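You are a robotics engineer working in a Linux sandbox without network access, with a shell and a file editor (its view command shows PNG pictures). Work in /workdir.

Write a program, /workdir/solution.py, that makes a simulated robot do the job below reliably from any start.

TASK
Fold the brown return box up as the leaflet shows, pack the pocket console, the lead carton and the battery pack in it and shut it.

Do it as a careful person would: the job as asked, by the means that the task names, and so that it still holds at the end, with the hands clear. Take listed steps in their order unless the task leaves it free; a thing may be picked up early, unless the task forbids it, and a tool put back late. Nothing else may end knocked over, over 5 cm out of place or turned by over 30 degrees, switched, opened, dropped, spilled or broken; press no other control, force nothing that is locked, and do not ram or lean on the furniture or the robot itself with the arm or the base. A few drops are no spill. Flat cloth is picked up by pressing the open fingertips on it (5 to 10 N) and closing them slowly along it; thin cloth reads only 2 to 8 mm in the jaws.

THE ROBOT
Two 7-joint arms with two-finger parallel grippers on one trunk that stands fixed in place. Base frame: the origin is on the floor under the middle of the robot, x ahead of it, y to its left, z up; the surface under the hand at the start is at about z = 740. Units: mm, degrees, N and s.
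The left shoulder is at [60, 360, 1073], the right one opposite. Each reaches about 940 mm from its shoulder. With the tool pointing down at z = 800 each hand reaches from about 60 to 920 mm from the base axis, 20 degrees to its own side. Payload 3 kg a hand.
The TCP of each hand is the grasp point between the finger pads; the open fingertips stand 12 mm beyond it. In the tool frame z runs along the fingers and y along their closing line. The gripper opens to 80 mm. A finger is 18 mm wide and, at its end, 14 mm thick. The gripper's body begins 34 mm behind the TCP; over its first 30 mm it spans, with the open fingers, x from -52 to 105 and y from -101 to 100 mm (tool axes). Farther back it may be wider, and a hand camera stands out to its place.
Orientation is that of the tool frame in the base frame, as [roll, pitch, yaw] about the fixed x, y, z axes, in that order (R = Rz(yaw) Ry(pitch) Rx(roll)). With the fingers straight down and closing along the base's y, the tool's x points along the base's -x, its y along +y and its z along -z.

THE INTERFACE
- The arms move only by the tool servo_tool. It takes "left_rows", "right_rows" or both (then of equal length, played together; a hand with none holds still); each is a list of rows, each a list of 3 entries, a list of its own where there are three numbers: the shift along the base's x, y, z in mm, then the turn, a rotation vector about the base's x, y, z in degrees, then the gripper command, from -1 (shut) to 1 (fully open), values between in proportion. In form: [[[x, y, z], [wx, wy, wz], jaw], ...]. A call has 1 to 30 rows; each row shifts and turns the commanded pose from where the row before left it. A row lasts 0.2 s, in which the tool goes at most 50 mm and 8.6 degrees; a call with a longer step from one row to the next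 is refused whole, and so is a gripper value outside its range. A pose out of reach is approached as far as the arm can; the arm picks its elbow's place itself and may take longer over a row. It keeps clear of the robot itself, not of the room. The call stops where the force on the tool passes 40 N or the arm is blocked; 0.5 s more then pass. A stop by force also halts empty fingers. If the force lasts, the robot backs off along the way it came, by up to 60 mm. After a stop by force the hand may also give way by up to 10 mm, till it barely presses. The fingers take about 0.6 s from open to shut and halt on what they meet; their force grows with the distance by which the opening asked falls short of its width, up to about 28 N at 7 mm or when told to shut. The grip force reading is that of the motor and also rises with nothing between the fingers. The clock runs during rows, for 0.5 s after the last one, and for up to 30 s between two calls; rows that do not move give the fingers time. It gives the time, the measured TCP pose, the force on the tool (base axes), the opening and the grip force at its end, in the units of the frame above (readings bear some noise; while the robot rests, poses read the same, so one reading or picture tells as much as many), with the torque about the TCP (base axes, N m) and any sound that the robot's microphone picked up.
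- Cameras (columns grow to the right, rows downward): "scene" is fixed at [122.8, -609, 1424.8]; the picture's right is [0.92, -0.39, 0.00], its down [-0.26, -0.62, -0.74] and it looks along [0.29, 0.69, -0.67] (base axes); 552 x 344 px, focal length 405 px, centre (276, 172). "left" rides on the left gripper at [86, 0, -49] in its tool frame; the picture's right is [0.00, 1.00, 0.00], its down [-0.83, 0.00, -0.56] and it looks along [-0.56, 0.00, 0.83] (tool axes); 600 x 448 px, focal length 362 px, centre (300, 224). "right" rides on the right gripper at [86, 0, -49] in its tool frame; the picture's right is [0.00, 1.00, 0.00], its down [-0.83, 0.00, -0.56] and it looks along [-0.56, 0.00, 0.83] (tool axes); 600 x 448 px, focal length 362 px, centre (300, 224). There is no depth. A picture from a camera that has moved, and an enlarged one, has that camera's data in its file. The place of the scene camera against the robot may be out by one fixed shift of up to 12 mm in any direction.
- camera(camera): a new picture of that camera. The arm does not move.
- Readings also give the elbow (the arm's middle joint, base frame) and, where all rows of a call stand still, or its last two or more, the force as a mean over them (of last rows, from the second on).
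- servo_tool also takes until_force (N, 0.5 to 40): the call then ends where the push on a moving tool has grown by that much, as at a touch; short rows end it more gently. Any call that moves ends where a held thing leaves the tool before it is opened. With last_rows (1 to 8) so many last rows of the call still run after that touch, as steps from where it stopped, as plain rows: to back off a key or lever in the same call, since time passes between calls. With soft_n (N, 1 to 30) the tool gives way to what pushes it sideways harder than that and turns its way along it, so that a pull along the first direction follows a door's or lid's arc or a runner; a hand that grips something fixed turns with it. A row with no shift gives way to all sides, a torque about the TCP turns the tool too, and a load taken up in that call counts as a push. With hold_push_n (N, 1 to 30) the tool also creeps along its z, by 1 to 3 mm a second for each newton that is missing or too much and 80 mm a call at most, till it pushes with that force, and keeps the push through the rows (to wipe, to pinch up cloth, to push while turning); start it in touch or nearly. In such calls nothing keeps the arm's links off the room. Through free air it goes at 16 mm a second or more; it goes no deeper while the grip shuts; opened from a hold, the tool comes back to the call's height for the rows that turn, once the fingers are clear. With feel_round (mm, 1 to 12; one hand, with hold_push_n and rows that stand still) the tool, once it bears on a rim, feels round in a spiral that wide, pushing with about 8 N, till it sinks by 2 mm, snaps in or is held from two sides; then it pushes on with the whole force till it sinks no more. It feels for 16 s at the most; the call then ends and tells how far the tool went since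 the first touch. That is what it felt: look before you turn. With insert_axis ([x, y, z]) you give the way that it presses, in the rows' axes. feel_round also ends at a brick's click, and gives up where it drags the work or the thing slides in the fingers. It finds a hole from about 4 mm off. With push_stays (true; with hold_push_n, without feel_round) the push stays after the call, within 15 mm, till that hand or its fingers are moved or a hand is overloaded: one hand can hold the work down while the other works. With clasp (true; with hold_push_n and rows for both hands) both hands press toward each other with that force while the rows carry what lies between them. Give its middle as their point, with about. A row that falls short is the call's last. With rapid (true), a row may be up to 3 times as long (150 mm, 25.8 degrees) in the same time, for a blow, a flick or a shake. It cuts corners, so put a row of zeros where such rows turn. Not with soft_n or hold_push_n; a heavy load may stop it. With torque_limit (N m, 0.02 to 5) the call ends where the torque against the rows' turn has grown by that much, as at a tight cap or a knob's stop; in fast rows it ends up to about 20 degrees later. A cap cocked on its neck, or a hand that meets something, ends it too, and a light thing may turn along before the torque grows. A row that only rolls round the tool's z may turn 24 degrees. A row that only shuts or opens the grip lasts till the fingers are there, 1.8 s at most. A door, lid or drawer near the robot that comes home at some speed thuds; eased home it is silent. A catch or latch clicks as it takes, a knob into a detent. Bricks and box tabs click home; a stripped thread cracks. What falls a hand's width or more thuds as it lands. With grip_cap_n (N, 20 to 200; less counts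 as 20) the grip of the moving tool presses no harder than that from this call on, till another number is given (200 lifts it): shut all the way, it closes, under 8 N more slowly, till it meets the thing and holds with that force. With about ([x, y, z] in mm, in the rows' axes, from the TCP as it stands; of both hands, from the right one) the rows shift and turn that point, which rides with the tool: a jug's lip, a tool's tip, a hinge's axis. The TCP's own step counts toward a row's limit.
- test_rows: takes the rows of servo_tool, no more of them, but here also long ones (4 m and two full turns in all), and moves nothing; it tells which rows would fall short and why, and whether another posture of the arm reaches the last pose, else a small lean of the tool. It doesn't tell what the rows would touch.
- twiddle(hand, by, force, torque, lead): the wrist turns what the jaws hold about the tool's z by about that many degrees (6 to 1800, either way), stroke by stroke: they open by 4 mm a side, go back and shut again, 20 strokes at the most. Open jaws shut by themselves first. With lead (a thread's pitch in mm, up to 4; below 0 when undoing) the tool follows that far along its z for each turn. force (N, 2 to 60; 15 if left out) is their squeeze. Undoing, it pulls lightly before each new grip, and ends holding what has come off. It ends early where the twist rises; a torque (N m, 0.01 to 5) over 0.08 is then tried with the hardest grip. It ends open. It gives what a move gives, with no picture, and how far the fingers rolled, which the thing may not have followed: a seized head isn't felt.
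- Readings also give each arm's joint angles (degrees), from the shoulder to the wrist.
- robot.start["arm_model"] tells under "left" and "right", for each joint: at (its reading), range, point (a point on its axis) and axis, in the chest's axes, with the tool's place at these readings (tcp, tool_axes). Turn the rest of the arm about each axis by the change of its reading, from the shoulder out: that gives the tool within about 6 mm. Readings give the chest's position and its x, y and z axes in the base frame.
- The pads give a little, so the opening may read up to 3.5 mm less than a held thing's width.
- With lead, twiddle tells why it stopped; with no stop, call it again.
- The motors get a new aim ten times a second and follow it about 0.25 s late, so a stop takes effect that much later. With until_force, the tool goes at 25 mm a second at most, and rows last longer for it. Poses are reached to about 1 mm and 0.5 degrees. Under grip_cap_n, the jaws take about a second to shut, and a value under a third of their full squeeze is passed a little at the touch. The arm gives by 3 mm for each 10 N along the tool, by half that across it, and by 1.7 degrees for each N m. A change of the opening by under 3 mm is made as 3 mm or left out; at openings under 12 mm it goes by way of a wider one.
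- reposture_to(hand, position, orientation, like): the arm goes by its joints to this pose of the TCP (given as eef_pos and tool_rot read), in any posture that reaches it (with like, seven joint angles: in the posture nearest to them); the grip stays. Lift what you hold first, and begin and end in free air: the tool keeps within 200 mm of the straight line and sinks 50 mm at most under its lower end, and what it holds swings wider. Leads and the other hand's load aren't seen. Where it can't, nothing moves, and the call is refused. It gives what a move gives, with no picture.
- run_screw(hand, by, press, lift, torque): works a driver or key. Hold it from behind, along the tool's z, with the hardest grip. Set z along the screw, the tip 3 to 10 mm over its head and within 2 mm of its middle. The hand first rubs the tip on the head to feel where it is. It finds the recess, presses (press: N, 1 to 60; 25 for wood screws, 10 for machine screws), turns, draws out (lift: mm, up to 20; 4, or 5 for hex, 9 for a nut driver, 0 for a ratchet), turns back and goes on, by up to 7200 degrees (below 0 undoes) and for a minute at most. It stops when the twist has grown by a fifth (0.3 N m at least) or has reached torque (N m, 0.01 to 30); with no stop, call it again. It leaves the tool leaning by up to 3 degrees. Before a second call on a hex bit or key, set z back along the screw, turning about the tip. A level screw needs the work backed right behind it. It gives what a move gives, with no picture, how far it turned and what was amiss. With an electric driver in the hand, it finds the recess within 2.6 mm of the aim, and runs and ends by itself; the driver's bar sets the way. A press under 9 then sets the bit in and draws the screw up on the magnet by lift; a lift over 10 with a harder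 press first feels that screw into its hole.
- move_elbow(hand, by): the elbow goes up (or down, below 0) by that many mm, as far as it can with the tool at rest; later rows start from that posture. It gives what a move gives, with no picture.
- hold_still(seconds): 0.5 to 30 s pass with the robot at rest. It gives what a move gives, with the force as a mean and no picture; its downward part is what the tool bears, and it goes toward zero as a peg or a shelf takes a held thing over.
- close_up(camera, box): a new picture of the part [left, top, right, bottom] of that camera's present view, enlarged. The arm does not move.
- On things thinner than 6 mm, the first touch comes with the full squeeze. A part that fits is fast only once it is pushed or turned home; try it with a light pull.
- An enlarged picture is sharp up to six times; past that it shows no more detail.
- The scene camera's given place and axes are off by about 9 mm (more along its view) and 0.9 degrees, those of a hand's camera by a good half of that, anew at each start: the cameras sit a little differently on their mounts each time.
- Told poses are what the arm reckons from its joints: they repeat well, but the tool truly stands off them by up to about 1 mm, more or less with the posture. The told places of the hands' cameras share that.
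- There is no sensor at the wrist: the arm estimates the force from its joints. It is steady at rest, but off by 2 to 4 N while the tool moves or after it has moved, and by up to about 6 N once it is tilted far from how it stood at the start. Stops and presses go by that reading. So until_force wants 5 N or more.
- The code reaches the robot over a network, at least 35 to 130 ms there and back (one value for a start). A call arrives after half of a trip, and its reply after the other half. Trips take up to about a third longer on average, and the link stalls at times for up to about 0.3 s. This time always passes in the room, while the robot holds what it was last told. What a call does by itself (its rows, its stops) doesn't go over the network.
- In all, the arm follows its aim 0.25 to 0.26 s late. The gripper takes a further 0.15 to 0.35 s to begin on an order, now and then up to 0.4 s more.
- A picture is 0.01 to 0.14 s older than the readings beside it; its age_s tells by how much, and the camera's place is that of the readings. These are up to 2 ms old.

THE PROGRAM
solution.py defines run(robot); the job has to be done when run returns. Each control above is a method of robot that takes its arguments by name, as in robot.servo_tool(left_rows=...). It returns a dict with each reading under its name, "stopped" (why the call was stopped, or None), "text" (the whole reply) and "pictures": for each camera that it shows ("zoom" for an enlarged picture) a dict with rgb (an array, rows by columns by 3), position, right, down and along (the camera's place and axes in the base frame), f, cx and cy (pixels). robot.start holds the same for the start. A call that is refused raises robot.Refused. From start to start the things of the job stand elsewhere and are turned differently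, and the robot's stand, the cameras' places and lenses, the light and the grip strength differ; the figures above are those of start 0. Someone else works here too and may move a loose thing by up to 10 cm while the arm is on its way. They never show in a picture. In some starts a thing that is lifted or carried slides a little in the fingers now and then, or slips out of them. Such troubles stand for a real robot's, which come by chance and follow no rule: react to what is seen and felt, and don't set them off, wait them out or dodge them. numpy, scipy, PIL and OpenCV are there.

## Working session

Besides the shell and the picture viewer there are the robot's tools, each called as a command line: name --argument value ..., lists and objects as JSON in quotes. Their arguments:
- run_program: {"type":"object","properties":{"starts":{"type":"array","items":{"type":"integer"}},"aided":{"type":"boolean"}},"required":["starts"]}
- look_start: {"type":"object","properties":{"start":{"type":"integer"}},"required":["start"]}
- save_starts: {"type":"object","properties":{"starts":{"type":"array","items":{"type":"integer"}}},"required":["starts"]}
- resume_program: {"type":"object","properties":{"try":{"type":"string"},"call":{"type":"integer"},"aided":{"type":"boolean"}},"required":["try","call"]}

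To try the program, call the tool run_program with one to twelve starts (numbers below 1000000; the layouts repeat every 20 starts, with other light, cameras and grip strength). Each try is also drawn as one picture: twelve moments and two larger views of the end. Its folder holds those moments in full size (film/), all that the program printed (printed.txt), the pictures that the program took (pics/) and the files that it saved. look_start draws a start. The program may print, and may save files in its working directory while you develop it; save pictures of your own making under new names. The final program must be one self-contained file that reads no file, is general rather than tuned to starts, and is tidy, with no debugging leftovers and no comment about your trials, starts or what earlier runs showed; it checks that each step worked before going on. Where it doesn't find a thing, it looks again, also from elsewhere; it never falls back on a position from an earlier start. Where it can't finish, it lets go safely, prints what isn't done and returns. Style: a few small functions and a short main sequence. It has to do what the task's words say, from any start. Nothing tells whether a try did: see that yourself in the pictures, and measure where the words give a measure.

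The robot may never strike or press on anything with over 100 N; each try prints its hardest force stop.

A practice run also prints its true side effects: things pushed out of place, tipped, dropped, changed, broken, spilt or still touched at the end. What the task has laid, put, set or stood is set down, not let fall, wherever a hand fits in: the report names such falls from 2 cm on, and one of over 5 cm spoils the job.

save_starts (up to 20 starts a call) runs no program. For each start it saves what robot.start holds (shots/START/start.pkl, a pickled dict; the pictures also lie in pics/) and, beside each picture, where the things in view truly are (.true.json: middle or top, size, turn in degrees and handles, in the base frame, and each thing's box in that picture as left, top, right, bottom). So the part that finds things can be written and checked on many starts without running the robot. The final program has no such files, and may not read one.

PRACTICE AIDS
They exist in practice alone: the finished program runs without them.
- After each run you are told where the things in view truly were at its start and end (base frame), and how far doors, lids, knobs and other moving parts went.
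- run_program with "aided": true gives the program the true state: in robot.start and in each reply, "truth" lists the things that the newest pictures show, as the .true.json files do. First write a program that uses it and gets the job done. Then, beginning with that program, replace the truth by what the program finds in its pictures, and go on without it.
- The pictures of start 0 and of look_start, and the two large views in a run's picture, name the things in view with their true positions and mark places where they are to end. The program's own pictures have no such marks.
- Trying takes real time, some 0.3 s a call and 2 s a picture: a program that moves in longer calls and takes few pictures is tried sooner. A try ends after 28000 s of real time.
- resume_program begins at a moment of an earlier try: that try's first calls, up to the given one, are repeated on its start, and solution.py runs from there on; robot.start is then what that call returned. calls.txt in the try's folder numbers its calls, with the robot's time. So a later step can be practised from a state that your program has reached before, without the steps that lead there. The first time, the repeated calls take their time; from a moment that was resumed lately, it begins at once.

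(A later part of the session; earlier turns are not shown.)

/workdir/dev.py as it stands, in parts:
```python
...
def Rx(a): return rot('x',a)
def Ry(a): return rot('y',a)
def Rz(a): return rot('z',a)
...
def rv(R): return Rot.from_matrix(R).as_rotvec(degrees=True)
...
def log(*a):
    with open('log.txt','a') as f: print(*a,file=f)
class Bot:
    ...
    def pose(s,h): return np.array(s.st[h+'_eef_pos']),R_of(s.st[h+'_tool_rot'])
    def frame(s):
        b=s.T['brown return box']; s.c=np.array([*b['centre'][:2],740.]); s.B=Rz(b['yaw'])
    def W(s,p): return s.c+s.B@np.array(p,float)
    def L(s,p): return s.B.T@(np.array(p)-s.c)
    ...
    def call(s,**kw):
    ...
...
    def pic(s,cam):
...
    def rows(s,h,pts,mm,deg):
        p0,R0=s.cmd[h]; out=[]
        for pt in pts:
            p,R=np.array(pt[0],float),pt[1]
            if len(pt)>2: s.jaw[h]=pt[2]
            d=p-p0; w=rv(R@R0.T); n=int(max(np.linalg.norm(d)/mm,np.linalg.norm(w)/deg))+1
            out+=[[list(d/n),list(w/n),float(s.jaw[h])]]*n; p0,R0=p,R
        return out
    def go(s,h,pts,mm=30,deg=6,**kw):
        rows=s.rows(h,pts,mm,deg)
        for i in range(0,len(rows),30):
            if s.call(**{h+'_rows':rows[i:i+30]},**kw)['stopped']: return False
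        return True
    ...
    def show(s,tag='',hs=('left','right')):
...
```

View /workdir/tmp/m.png

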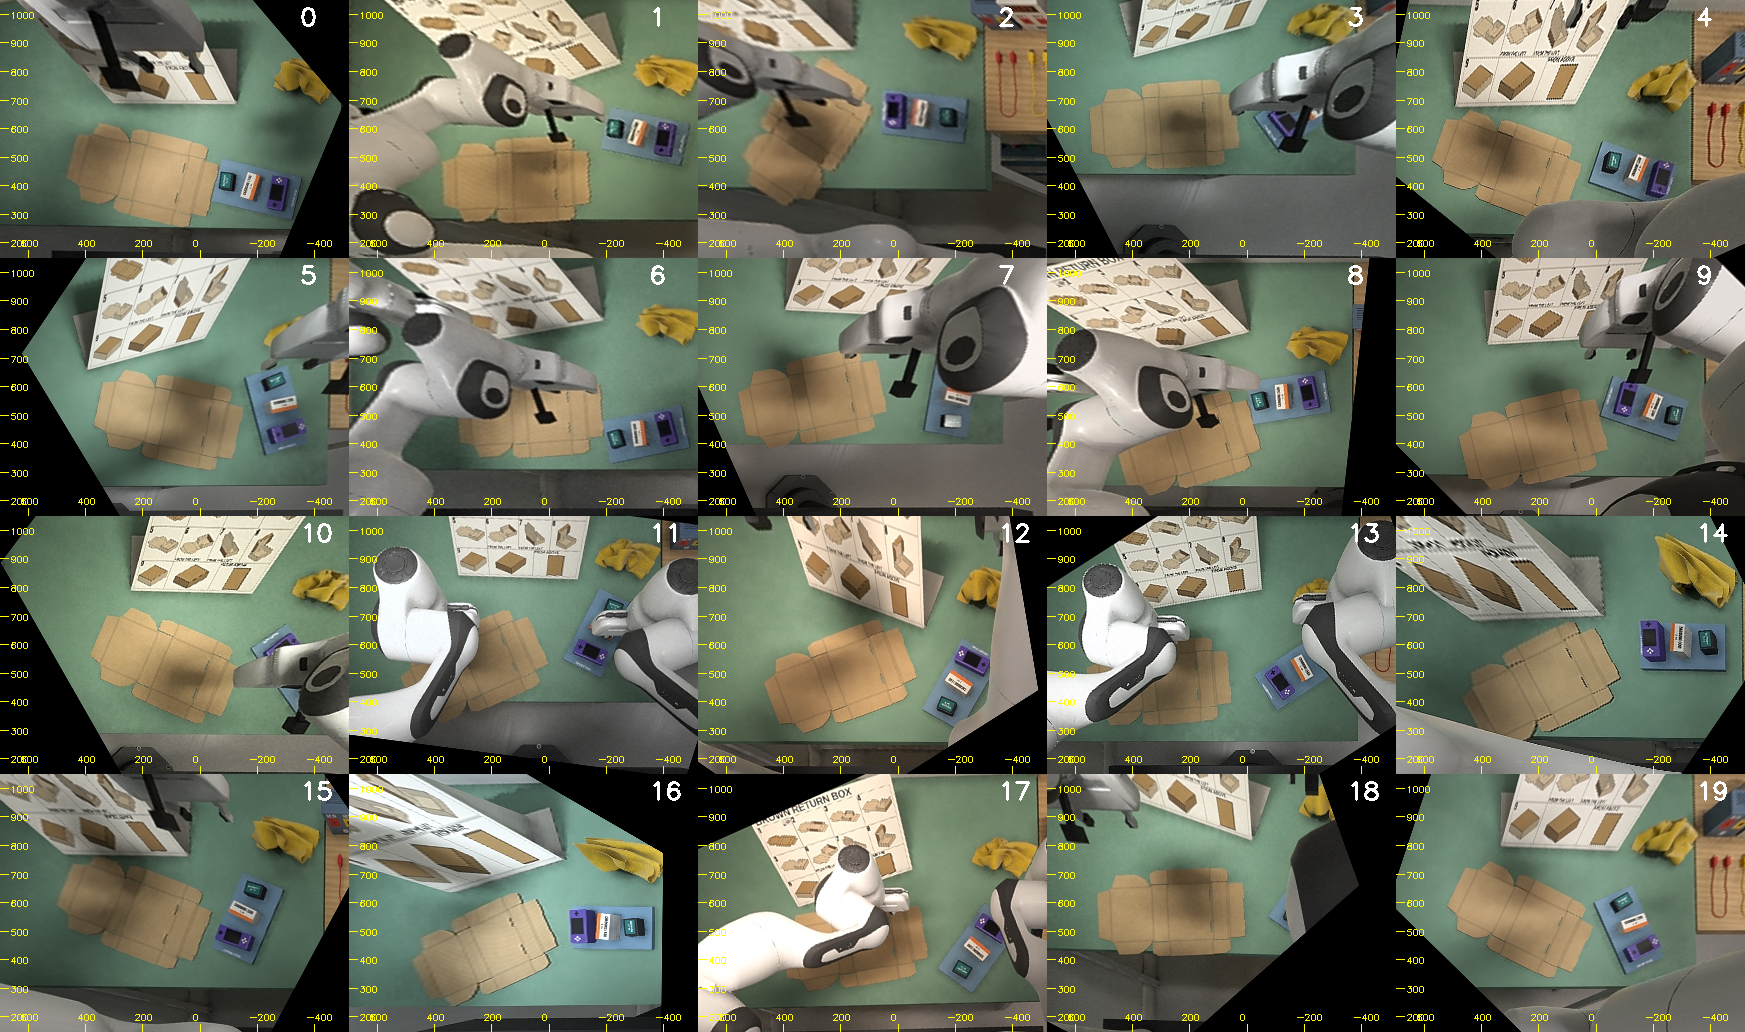

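```bash
cd /workdir; cat >> dev.py <<'EOF'

def cs(a): return np.cos(np.radians(a)),np.sin(np.radians(a))
def tool(cam,lean=0,roll=0):
    """camera side points to heading cam (deg, box frame); hand leans away from it; roll about that heading"""
    return Rz(cam)@Rx(roll)@Ry(-lean)@np.diag([1.,-1,-1])
def TP(tip,R,off=(-9,0,12),jaw=None):
    p=np.array(tip,float)-R@np.array(off,float)
    return (p,R) if jaw is None else (p,R,jaw)
def both(b,paths,mm=30,deg=6,**kw):
    """paths: hand -> equally long lists of (p,R[,jaw]) in the box frame"""
    cur=dict(b.cmd); rows={h:[] for h in paths}
    for k in range(len(next(iter(paths.values())))):
        seg={}
        for h,P in paths.items():
            p,R=b.W(P[k][0]),b.B@P[k][1]
            if len(P[k])>2: b.jaw[h]=P[k][2]
            seg[h]=(p-cur[h][0],rv(R@cur[h][1].T)); cur[h]=(p,R)
        n=max(int(max(np.linalg.norm(d)/mm,np.linalg.norm(w)/deg))+1 for d,w in seg.values())
        for h,(d,w) in seg.items(): rows[h]+=[[list(d/n),list(w/n),float(b.jaw[h])]]*n
    n=len(next(iter(rows.values())))
    for i in range(0,n,30): b.call(**{h+'_rows':r[i:i+30] for h,r in rows.items()},**kw)
def touch(b,h,depth=15):
    p,R=b.cmd[h]; b.go(h,[(p-[0,0,depth],R)],mm=2,until_force=5)
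    q=b.pose(h)[0]; b.cmd[h]=(np.array([p[0],p[1],q[2]]),R)
def press(b,h,d=7): p,R=b.cmd[h]; b.go(h,[(p-[0,0,d],R)],mm=2)
def joints(b): log('   J',b.st['left_joint angles'],b.st['right_joint angles'])
EOF
cat > solution.py <<'EOF'
import sys; sys.path.insert(0,'/workdir')
from dev import *
def run(robot):
    b=Bot(robot); b.frame(); b.pic('scene'); b.show('start')
    RR={'left':tool(-90,35),'right':tool(90,35)}; S={'left':1,'right':-1}; off=(-9,14,12); z0={'left':0,'right':0}
    def sq(pts,**kw): both(b,{h:[TP((S[h]*u,S[h]*12,z+z0[h]),RR[h],off,-1) for u,z in pts] for h in RR},**kw)
    sq([(155,120),(155,8)]); joints(b)
    for h in RR:
        touch(b,h); z0[h]=b.L(b.pose(h)[0]+b.pose(h)[1]@np.array(off))[2]; log(h,z0[h])
    def edge(a,d=2.5):
        c,s=cs(a); return 96.5+(51.5-d)*c+1.3*s,1.5+(51.5-d)*s-1.3*c
    sq([(155,.2),edge(0)],mm=3); b.show('preload')
    for a in (5,15,25):
        sq([edge(x) for x in (a-5,a)],mm=2); b.show(f'arc{a}')
    sq([edge(18,1),edge(10,-2),(152,1)],mm=3); b.show('released')
    def tip(a):
        c,s=cs(a)
        if a<=90: return 96.5+51.5*c+1.5*s, max(1,1.5+51.5*s-1.5*c-10)
        return 96.5+41.5*c+1.5*s,1.5+41.5*s-1.5*c
    for a0,a1 in ((10,40),(40,90),(90,130),(130,150)):
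        sq([tip(x) for x in np.arange(a0,a1+1,5)],mm=6); b.show(f'fold{a1}')
    joints(b); b.hold(8); b.show('held')
    sq([tip(x) for x in np.arange(150,65,-10)],mm=10); b.show('back')
    sq([(125,120)]); b.pic('scene')
    log(time.time()-b.t0)
EOF
```

```text
(no output)
```

run_program --starts '[1]' --aided true

```text
start 1: the program ran to its end; ended at 40 s after 17 calls; force stops 0; side effects: none; picture: runs/015_start1/film.png
truly, at the start (base frame, mm): brown return box middle [436.0, 36.0, 741.0], turned 3.0 degrees; pocket console middle [572.0, -422.0, 757.0], turned -9.0 degrees; brown return box inside top [436.0, 38.0, 743.0], turned 3.0 degrees; lead carton middle [590.0, -334.0, 758.0], turned -16.0 degrees; battery pack middle [608.0, -251.0, 756.0], turned -6.0 degrees; order board middle [588.0, -344.0, 744.0], turned -12.0 degrees; brown return box back wall middle [431.0, 139.0, 741.0], turned to -0.0 degrees (shut 90.0, open 0.0); brown return box left side middle [314.0, 30.0, 741.0], turned to -0.0 degrees (shut 90.0, open 0.0); brown return box front wall middle [441.0, -66.0, 741.0], turned to -0.0 degrees (shut 90.0, open 0.0); brown return box left back ear middle [309.0, 132.0, 741.0], turned to 0.0 degrees (shut 90.0, open 0.0); brown return box wall top middle [443.0, -95.0, 741.0], turned to -0.0 degrees (shut 90.0, open 0.0); brown return box left front ear middle [319.0, -72.0, 741.0], turned to -0.0 degrees (shut 90.0, open 0.0); brown return box right side middle [558.0, 43.0, 741.0], turned to 0.0 degrees (shut 90.0, open 0.0); brown return box inner wall middle [444.0, -123.0, 741.0], turned to -0.0 degrees (shut 90.0, open 0.0); brown return box right back ear middle [553.0, 144.0, 741.0], turned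 to 0.0 degrees (shut 90.0, open 0.0); brown return box right front ear middle [563.0, -60.0, 741.0], turned to -0.0 degrees (shut 90.0, open 0.0)
truly, at the end (base frame, mm): brown return box middle [438.0, 36.0, 742.0], turned 3.0 degrees; pocket console middle [572.0, -422.0, 757.0], turned -9.0 degrees; brown return box inside top [438.0, 38.0, 743.0], turned 3.0 degrees; lead carton middle [590.0, -334.0, 758.0], turned -16.0 degrees; battery pack middle [608.0, -251.0, 756.0], turned -6.0 degrees; brown return box left side middle [316.0, 29.0, 742.0], turned to -0.0 degrees (shut 90.0, open 0.0); brown return box right side middle [560.0, 43.0, 742.0], turned to -0.0 degrees (shut 90.0, open 0.0); brown return box left front ear middle [322.0, -73.0, 742.0], turned to 0.0 degrees (shut 90.0, open 0.0); brown return box right back ear middle [554.0, 145.0, 742.0], turned to 0.4 degrees (shut 90.0, open 0.0); brown return box left back ear middle [311.0, 131.0, 742.0], turned to 0.4 degrees (shut 90.0, open 0.0); brown return box right front ear middle [566.0, -59.0, 742.0], turned to 0.0 degrees (shut 90.0, open 0.0); brown return box front wall middle [444.0, -66.0, 742.0], turned to 0.1 degrees (shut 90.0, open 0.0); brown return box back wall middle [433.0, 138.0, 742.0], turned to 0.0 degrees (shut 90.0, open 0.0); brown return box wall top middle [446.0, -95.0, 742.0], turned to -0.1 degrees (shut 90.0, open 0.0); brown return box right lid wing middle [538.0, 244.0, 742.0], turned to -0.0 degrees (shut 90.0, open 0.0); brown return box inner wall middle [448.0, -123.0, 742.0], turned to -0.1 degrees (shut 90.0, open 0.0)
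truly, parts that move: brown return box back wall turns from 90 (shut) to 0 (open) degrees: -0 at the start, -1.1 to 0.1 on the way, 0 at the end; brown return box left side turns from 90 (shut) to 0 (open) degrees: -0 at the start, -0 to -0 on the way, -0 at the end; brown return box front wall turns from 90 (shut) to 0 (open) degrees: -0 at the start, -0 to 0.1 on the way, 0.1 at the end; brown return box left back ear turns from 90 (shut) to 0 (open) degrees: 0 at the start, 0 to 0.4 on the way, 0.4 at the end; brown return box wall top turns from 90 (shut) to 0 (open) degrees: -0 at the start, -0.1 to -0 on the way, -0.1 at the end; brown return box left front ear turns from 90 (shut) to 0 (open) degrees: -0 at the start, -0 to -0 on the way, 0 at the end; brown return box right side turns from 90 (shut) to 0 (open) degrees: 0 at the start, 0 to 0 on the way, -0 at the end; brown return box inner wall turns from 90 (shut) to 0 (open) degrees: -0 at the start, -0.1 to -0 on the way, -0.1 at the end
```

```bash
cd /workdir; ./l
```

```text
/workdir/runs/015_start1
#1 start t=0.0 l:[-27.9  13.1 305.6] F[ 0.1 -0.  -0.1] o80.1 r:[  47.5 -432.3  268.5] F[-0.4 -0.1  0.5] o80.1  | [436.0, 36.0, 741.0] y3.0 t0
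   J [19.4, 40.6, 7.4, 111.3, 68.8, 28.2, 54.9] [38.4, 25.0, 20.2, 141.1, 135.4, 17.9, 7.9]
left 0.007156122510195927
right -8.592012458627321
#5 preload t=10.8 l:[160.5  11.   15.3] F[ 1.7  0.3 -0.1] o0.0 r:[-159.9  -10.9    6.7] F[-2.6 -2.7 -1.1] o0.0  | [436.0, 36.0, 742.0] y3.0 t0
#6 arc5 t=12.2 l:[159.9  11.8  19.3] F[ 1.2  0.2 -1.4] o0.0 r:[-160.2  -11.3   10.7] F[-2.7 -3.4 -2.1] o0.0 bw=-1 | [436.0, 36.0, 745.0] y3.0 t0
#7 arc15 t=14.1 l:[160.5  12.   27.7] F[ 3.2  0.5 -0.6] o0.0 r:[-159.5  -11.2   18.7] F[-4.2 -1.4 -1.8] o0.0 bw=-1 | [436.0, 37.0, 754.0] y3.0 t0
#8 arc25 t=15.9 l:[160.1  12.8  36.9] F[10.4  0.8 -0.6] o0.0 r:[-159.2  -10.9   26.3] F[-8.5 -3.1 -2.8] o0.0 bw=-1 | [436.0, 37.0, 762.0] y3.0 t1
#9 released t=18.3 l:[167.3  11.4  15.6] F[-3.2  0.6  2.7] o0.0 r:[-165.8  -11.     7.9] F[ 1.8 -4.6 -0.1] o0.0  | [436.0, 36.0, 742.0] y3.0 t0
#10 fold40 t=20.3 l:[151.8  11.   38.3] F[-0.5 -0.3  0.2] o0.0 r:[-150.9  -10.9   29.8] F[ 0.3 -2.6 -3.4] o0.0  | [438.0, 36.0, 742.0] y3.0 t0
#11 fold90 t=23.1 l:[112.9  11.2  57.3] F[ 0.7 -0.1  1.2] o0.0 r:[-112.5  -11.1   49.5] F[ 0.6 -1.8  0.2] o0.0  | [438.0, 36.0, 742.0] y3.0 t0
#12 fold130 t=25.5 l:[86.2 11.  49.1] F[-0.4 -0.7  1.7] o0.0 r:[-85.3 -11.6  40.9] F[ 0.6 -3.8 -2.5] o0.0  | [438.0, 36.0, 742.0] y3.0 t0
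#13 fold150 t=27.1 l:[76.5 11.6 38. ] F[-1.9  0.3  0.6] o0.0 r:[-75.6 -11.4  29.6] F[ 0.4 -2.4 -1.8] o0.0  | [438.0, 36.0, 742.0] y3.0 t0
   J [18.8, 31.2, 13.9, 126.5, 82.6, 22.2, 44.2] [29.2, 28.4, 21.6, 134.0, 110.4, 15.7, 25.2]
#14 held t=35.7 l:[76.7 11.6 38. ] F[-1.8  0.3  0.4] o0.0 r:[-75.5 -11.5  29.7] F[ 0.5 -2.5 -1.9] o0.0  | [438.0, 36.0, 742.0] y3.0 t0
#15 back t=38.1 l:[130.4  11.7  54.2] F[-1.6  0.4  2.5] o0.0 r:[-129.6  -11.2   45.4] F[ 1.3 -0.2 -2.7] o0.0  | [438.0, 36.0, 742.0] y3.0 t0
33.30587840080261
```

```bash
cd /workdir && ls && cat dev.py && cat solution.py && ls runs | tail -20
```

```text
__pycache__
dev.py
l
pics
pm
runs
shots
solution.py
start0
tmp
"""Development helpers (not part of the final program)."""
import numpy as np, time
from scipy.spatial.transform import Rotation as Rot
np.set_printoptions(precision=1, suppress=True, linewidth=200)
def rot(ax,a): return Rot.from_euler(ax,a,degrees=True).as_matrix()
def Rx(a): return rot('x',a)
def Ry(a): return rot('y',a)
def Rz(a): return rot('z',a)
def R_of(rpy): return Rot.from_euler('xyz', rpy, degrees=True).as_matrix()
def rv(R): return Rot.from_matrix(R).as_rotvec(degrees=True)
DOWN=np.diag([-1.,1,-1])
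SHORT={'left side':'sL','right side':'sR','left front ear':'efL','right front ear':'efR','left back ear':'ebL','right back ear':'ebR','front wall':'fw','wall top':'wt','inner wall':'iw','back wall':'bw','lid':'lid','left lid wing':'wL','right lid wing':'wR','lid flap':'fl'}
def log(*a):
    with open('log.txt','a') as f: print(*a,file=f)
class Bot:
    def __init__(s,robot):
        s.r=robot; s.st=robot.start; s.jaw={h:np.clip(s.st[h+'_opening']/40-1,-1,1) for h in('left','right')}
        s.T={}; s.note(s.st); s.t0=time.time(); s.cmd={h:s.pose(h) for h in ('left','right')}; s.n=0
    def note(s,st):
        s.seen=set()
        for t in st.get('truth',[]): s.T[t['name']]=t; s.seen.add(t['name'])
    def pose(s,h): return np.array(s.st[h+'_eef_pos']),R_of(s.st[h+'_tool_rot'])
    def frame(s):
        b=s.T['brown return box']; s.c=np.array([*b['centre'][:2],740.]); s.B=Rz(b['yaw'])
    def W(s,p): return s.c+s.B@np.array(p,float)
    def L(s,p): return s.B.T@(np.array(p)-s.c)
    def angles(s):
        b=s.T['brown return box']
        return ' '.join(f"{v}={s.T['brown return box '+k]['now']:.0f}" for k,v in SHORT.items() if 'brown return box '+k in s.seen and abs(s.T['brown return box '+k]['now'])>.5)+f" | {b['centre']} y{b['yaw']} t{b['tilt']}"
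    def call(s,**kw):
        s.st=s.r.servo_tool(**kw); s.note(s.st); s.n+=1
        for h in ('left','right'):
            if h+'_rows' in kw:
                p,R=s.cmd[h]
                for d,w,j in kw[h+'_rows']: p=p+np.array(d); R=Rot.from_rotvec(w,degrees=True).as_matrix()@R
                s.cmd[h]=s.pose(h) if s.st['stopped'] else (p,R)
                e=np.linalg.norm(s.cmd[h][0]-s.pose(h)[0])
                if e>8: log('  OFF',h,s.B.T@(s.pose(h)[0]-s.cmd[h][0]))
        for l in s.st['text'].split('\n'):
            if not l.startswith(('left','right','chest','time_s','stops so far')) and 'as much as was asked' not in l: log('  TXT',l[:200])
        if s.st['stopped'] and 'until_force' not in kw: s.show('STOPPED'); raise SystemExit
        return s.st
    def hold(s,t=0.5): s.n+=1; s.st=s.r.hold_still(seconds=t); s.note(s.st)
    def pic(s,cam):
        s.n+=1; r=s.r.camera(camera=cam); s.note(r); return r['pictures'][cam]
    def rows(s,h,pts,mm,deg):
        p0,R0=s.cmd[h]; out=[]
        for pt in pts:
            p,R=np.array(pt[0],float),pt[1]
            if len(pt)>2: s.jaw[h]=pt[2]
            d=p-p0; w=rv(R@R0.T); n=int(max(np.linalg.norm(d)/mm,np.linalg.norm(w)/deg))+1
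            out+=[[list(d/n),list(w/n),float(s.jaw[h])]]*n; p0,R0=p,R
        return out
    def go(s,h,pts,mm=30,deg=6,**kw):
        rows=s.rows(h,pts,mm,deg)
        for i in range(0,len(rows),30):
            if s.call(**{h+'_rows':rows[i:i+30]},**kw)['stopped']: return False
        return True
    def gob(s,h,pts,**kw): return s.go(h,[(s.W(p[0]),s.B@p[1],*p[2:]) for p in pts],**kw)
    def show(s,tag='',hs=('left','right')):
        log(f"#{s.n} {tag} t={s.st['time_s']:.1f}",*[f"{h[0]}:{s.L(s.pose(h)[0])} F{s.B.T@np.array(s.st[h+'_force'])} o{s.st[h+'_opening']}" for h in hs],s.angles())

def cs(a): return np.cos(np.radians(a)),np.sin(np.radians(a))
def tool(cam,lean=0,roll=0):
    """camera side points to heading cam (deg, box frame); hand leans away from it; roll about that heading"""
    return Rz(cam)@Rx(roll)@Ry(-lean)@np.diag([1.,-1,-1])
def TP(tip,R,off=(-9,0,12),jaw=None):
    p=np.array(tip,float)-R@np.array(off,float)
    return (p,R) if jaw is None else (p,R,jaw)
def both(b,paths,mm=30,deg=6,**kw):
    """paths: hand -> equally long lists of (p,R[,jaw]) in the box frame"""
    cur=dict(b.cmd); rows={h:[] for h in paths}
    for k in range(len(next(iter(paths.values())))):
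        seg={}
        for h,P in paths.items():
            p,R=b.W(P[k][0]),b.B@P[k][1]
            if len(P[k])>2: b.jaw[h]=P[k][2]
            seg[h]=(p-cur[h][0],rv(R@cur[h][1].T)); cur[h]=(p,R)
        n=max(int(max(np.linalg.norm(d)/mm,np.linalg.norm(w)/deg))+1 for d,w in seg.values())
        for h,(d,w) in seg.items(): rows[h]+=[[list(d/n),list(w/n),float(b.jaw[h])]]*n
    n=len(next(iter(rows.values())))
    for i in range(0,n,30): b.call(**{h+'_rows':r[i:i+30] for h,r in rows.items()},**kw)
def touch(b,h,depth=15):
    p,R=b.cmd[h]; b.go(h,[(p-[0,0,depth],R)],mm=2,until_force=5)
    q=b.pose(h)[0]; b.cmd[h]=(np.array([p[0],p[1],q[2]]),R)
def press(b,h,d=7): p,R=b.cmd[h]; b.go(h,[(p-[0,0,d],R)],mm=2)
def joints(b): log('   J',b.st['left_joint angles'],b.st['right_joint angles'])
import sys; sys.path.insert(0,'/workdir')
from dev import *
def run(robot):
    b=Bot(robot); b.frame(); b.pic('scene'); b.show('start')
    RR={'left':tool(-90,35),'right':tool(90,35)}; S={'left':1,'right':-1}; off=(-9,14,12); z0={'left':0,'right':0}
    def sq(pts,**kw): both(b,{h:[TP((S[h]*u,S[h]*12,z+z0[h]),RR[h],off,-1) for u,z in pts] for h in RR},**kw)
    sq([(155,120),(155,8)]); joints(b)
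    for h in RR:
        touch(b,h); z0[h]=b.L(b.pose(h)[0]+b.pose(h)[1]@np.array(off))[2]; log(h,z0[h])
    def edge(a,d=2.5):
        c,s=cs(a); return 96.5+(51.5-d)*c+1.3*s,1.5+(51.5-d)*s-1.3*c
    sq([(155,.2),edge(0)],mm=3); b.show('preload')
    for a in (5,15,25):
        sq([edge(x) for x in (a-5,a)],mm=2); b.show(f'arc{a}')
    sq([edge(18,1),edge(10,-2),(152,1)],mm=3); b.show('released')
    def tip(a):
        c,s=cs(a)
        if a<=90: return 96.5+51.5*c+1.5*s, max(1,1.5+51.5*s-1.5*c-10)
        return 96.5+41.5*c+1.5*s,1.5+41.5*s-1.5*c
    for a0,a1 in ((10,40),(40,90),(90,130),(130,150)):
        sq([tip(x) for x in np.arange(a0,a1+1,5)],mm=6); b.show(f'fold{a1}')
    joints(b); b.hold(8); b.show('held')
    sq([tip(x) for x in np.arange(150,65,-10)],mm=10); b.show('back')
    sq([(125,120)]); b.pic('scene')
    log(time.time()-b.t0)
002_start1
003_start0
004_start0
005_start18
006_start18
007_start5
008_start5
009_start5
010_start5
011_start5
012_start5
013_start5
014_start5
015_start1
```

View /workdir/start0/pics/000_scene.png

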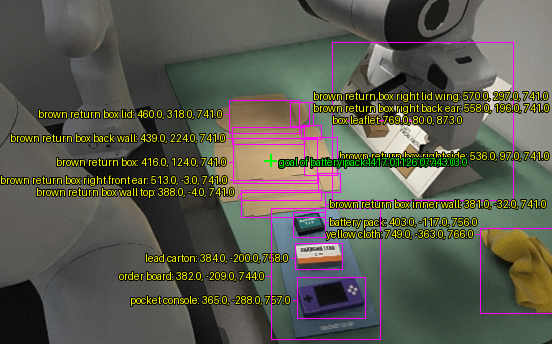

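```bash
cd /workdir && ls runs/003_start0/pics runs/004_start0/pics tmp | head -120; cat shots/0/*.true.json | head -c 200; ls shots/0 shots/0/pics
```

```text
runs/003_start0/pics:
000_left.json
000_left.png
000_right.json
000_right.png
000_scene.json
000_scene.png
003_left.json
003_left.png
004_zoom.json
004_zoom.png
005_zoom.json
005_zoom.png
006_zoom.json
006_zoom.png
009_left.json
009_left.png
011_left.json
011_left.png
012_zoom.json
012_zoom.png
013_zoom.json
013_zoom.png
014_zoom.json
014_zoom.png
015_zoom.json
015_zoom.png
016_scene.json
016_scene.png

runs/004_start0/pics:
000_left.json
000_left.png
000_right.json
000_right.png
000_scene.json
000_scene.png
008_zoom.json
008_zoom.png
009_zoom.json
009_zoom.png
010_zoom.json
010_zoom.png
011_zoom.json
011_zoom.png
012_zoom.json
012_zoom.png
013_zoom.json
013_zoom.png
014_zoom.json
014_zoom.png
015_zoom.json
015_zoom.png
020_left.json
020_left.png
025_left.json
025_left.png
026_zoom.json
026_zoom.png
030_left.json
030_left.png
031_zoom.json
031_zoom.png
036_left.json
036_left.png
037_zoom.json
037_zoom.png
042_left.json
042_left.png
043_zoom.json
043_zoom.png
047_left.json
047_left.png
048_zoom.json
048_zoom.png
053_left.json
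053_left.png
054_zoom.json
054_zoom.png
063_left.json
063_left.png
064_zoom.json
064_zoom.png
069_left.json
069_left.png
070_zoom.json
070_zoom.png
075_left.json
075_left.png
076_zoom.json
076_zoom.png
077_right.json
077_right.png

tmp:
geo.py
lay.py
m.png
m2.png
mont.py
o.png
ortho.py
scenes0.png
scenes1.png
shots/0:
pics
start.pkl

shots/0/pics:
000_left.json
000_left.png
000_left.true.json
000_right.json
000_right.png
000_right.true.json
000_scene.json
000_scene.png
000_scene.true.jsoncat: 'shots/0/*.true.json': No such file or directory
```

```bash
cd /workdir && cat tmp/mont.py; cat tmp/ortho.py; python3 tmp/mont.py tmp/m.png 3 0.8 runs/004_start0/pics/00[89]_zoom.png runs/004_start0/pics/01[0-5]_zoom.png; python3 -c "
import json
for t in json.load(open('shots/0/pics/000_scene.true.json')): print(t)
"
```

```text
import sys
from PIL import Image, ImageDraw
out=sys.argv[1]; cols=int(sys.argv[2]); scale=float(sys.argv[3]); files=sys.argv[4:]
ims=[]
for f in files:
    rot=f.startswith('r:')
    f=f[2:] if rot else f
    im=Image.open(f).convert('RGB')
    if rot: im=im.rotate(180)
    im=im.resize((int(im.width*scale),int(im.height*scale)),Image.LANCZOS)
    ImageDraw.Draw(im).text((3,3),f.split('/')[-1],fill=(255,255,0))
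    ims.append(im)
w=max(i.width for i in ims); h=max(i.height for i in ims)
M=Image.new('RGB',(w*cols,h*((len(ims)+cols-1)//cols)))
for k,i in enumerate(ims): M.paste(i,((k%cols)*w,(k//cols)*h))
M.save(out)
import json,numpy as np,cv2,sys
def ortho(path,c,yaw,z,u0,u1,v0,v1,res):
    J=json.load(open(path+'.json')); im=cv2.imread(path+'.png')
    a=np.radians(yaw); U,V=np.meshgrid(np.arange(u0,u1,res),np.arange(v1,v0,-res))
    P=np.stack([c[0]+U*np.cos(a)-V*np.sin(a),c[1]+U*np.sin(a)+V*np.cos(a),np.full_like(U,z,dtype=float)],-1)-J['position']
    d=P@J['along']; x=P@J['right']/d*J['f']+J['cx']-.5; y=P@J['down']/d*J['f']+J['cy']-.5
    return cv2.remap(im,x.astype('f4'),y.astype('f4'),cv2.INTER_CUBIC)
if __name__=='__main__':
    P='runs/004_start0/pics/'
    o=ortho(P+'020_left',(416,124),-12.8,742.5,-170,170,-210,340,0.5)
    cv2.imwrite('tmp/o.png',np.hstack([o,ortho(P+'030_left',(416,124),-12.8,742.5,-170,170,-210,340,0.5)]))
time_s
things
```

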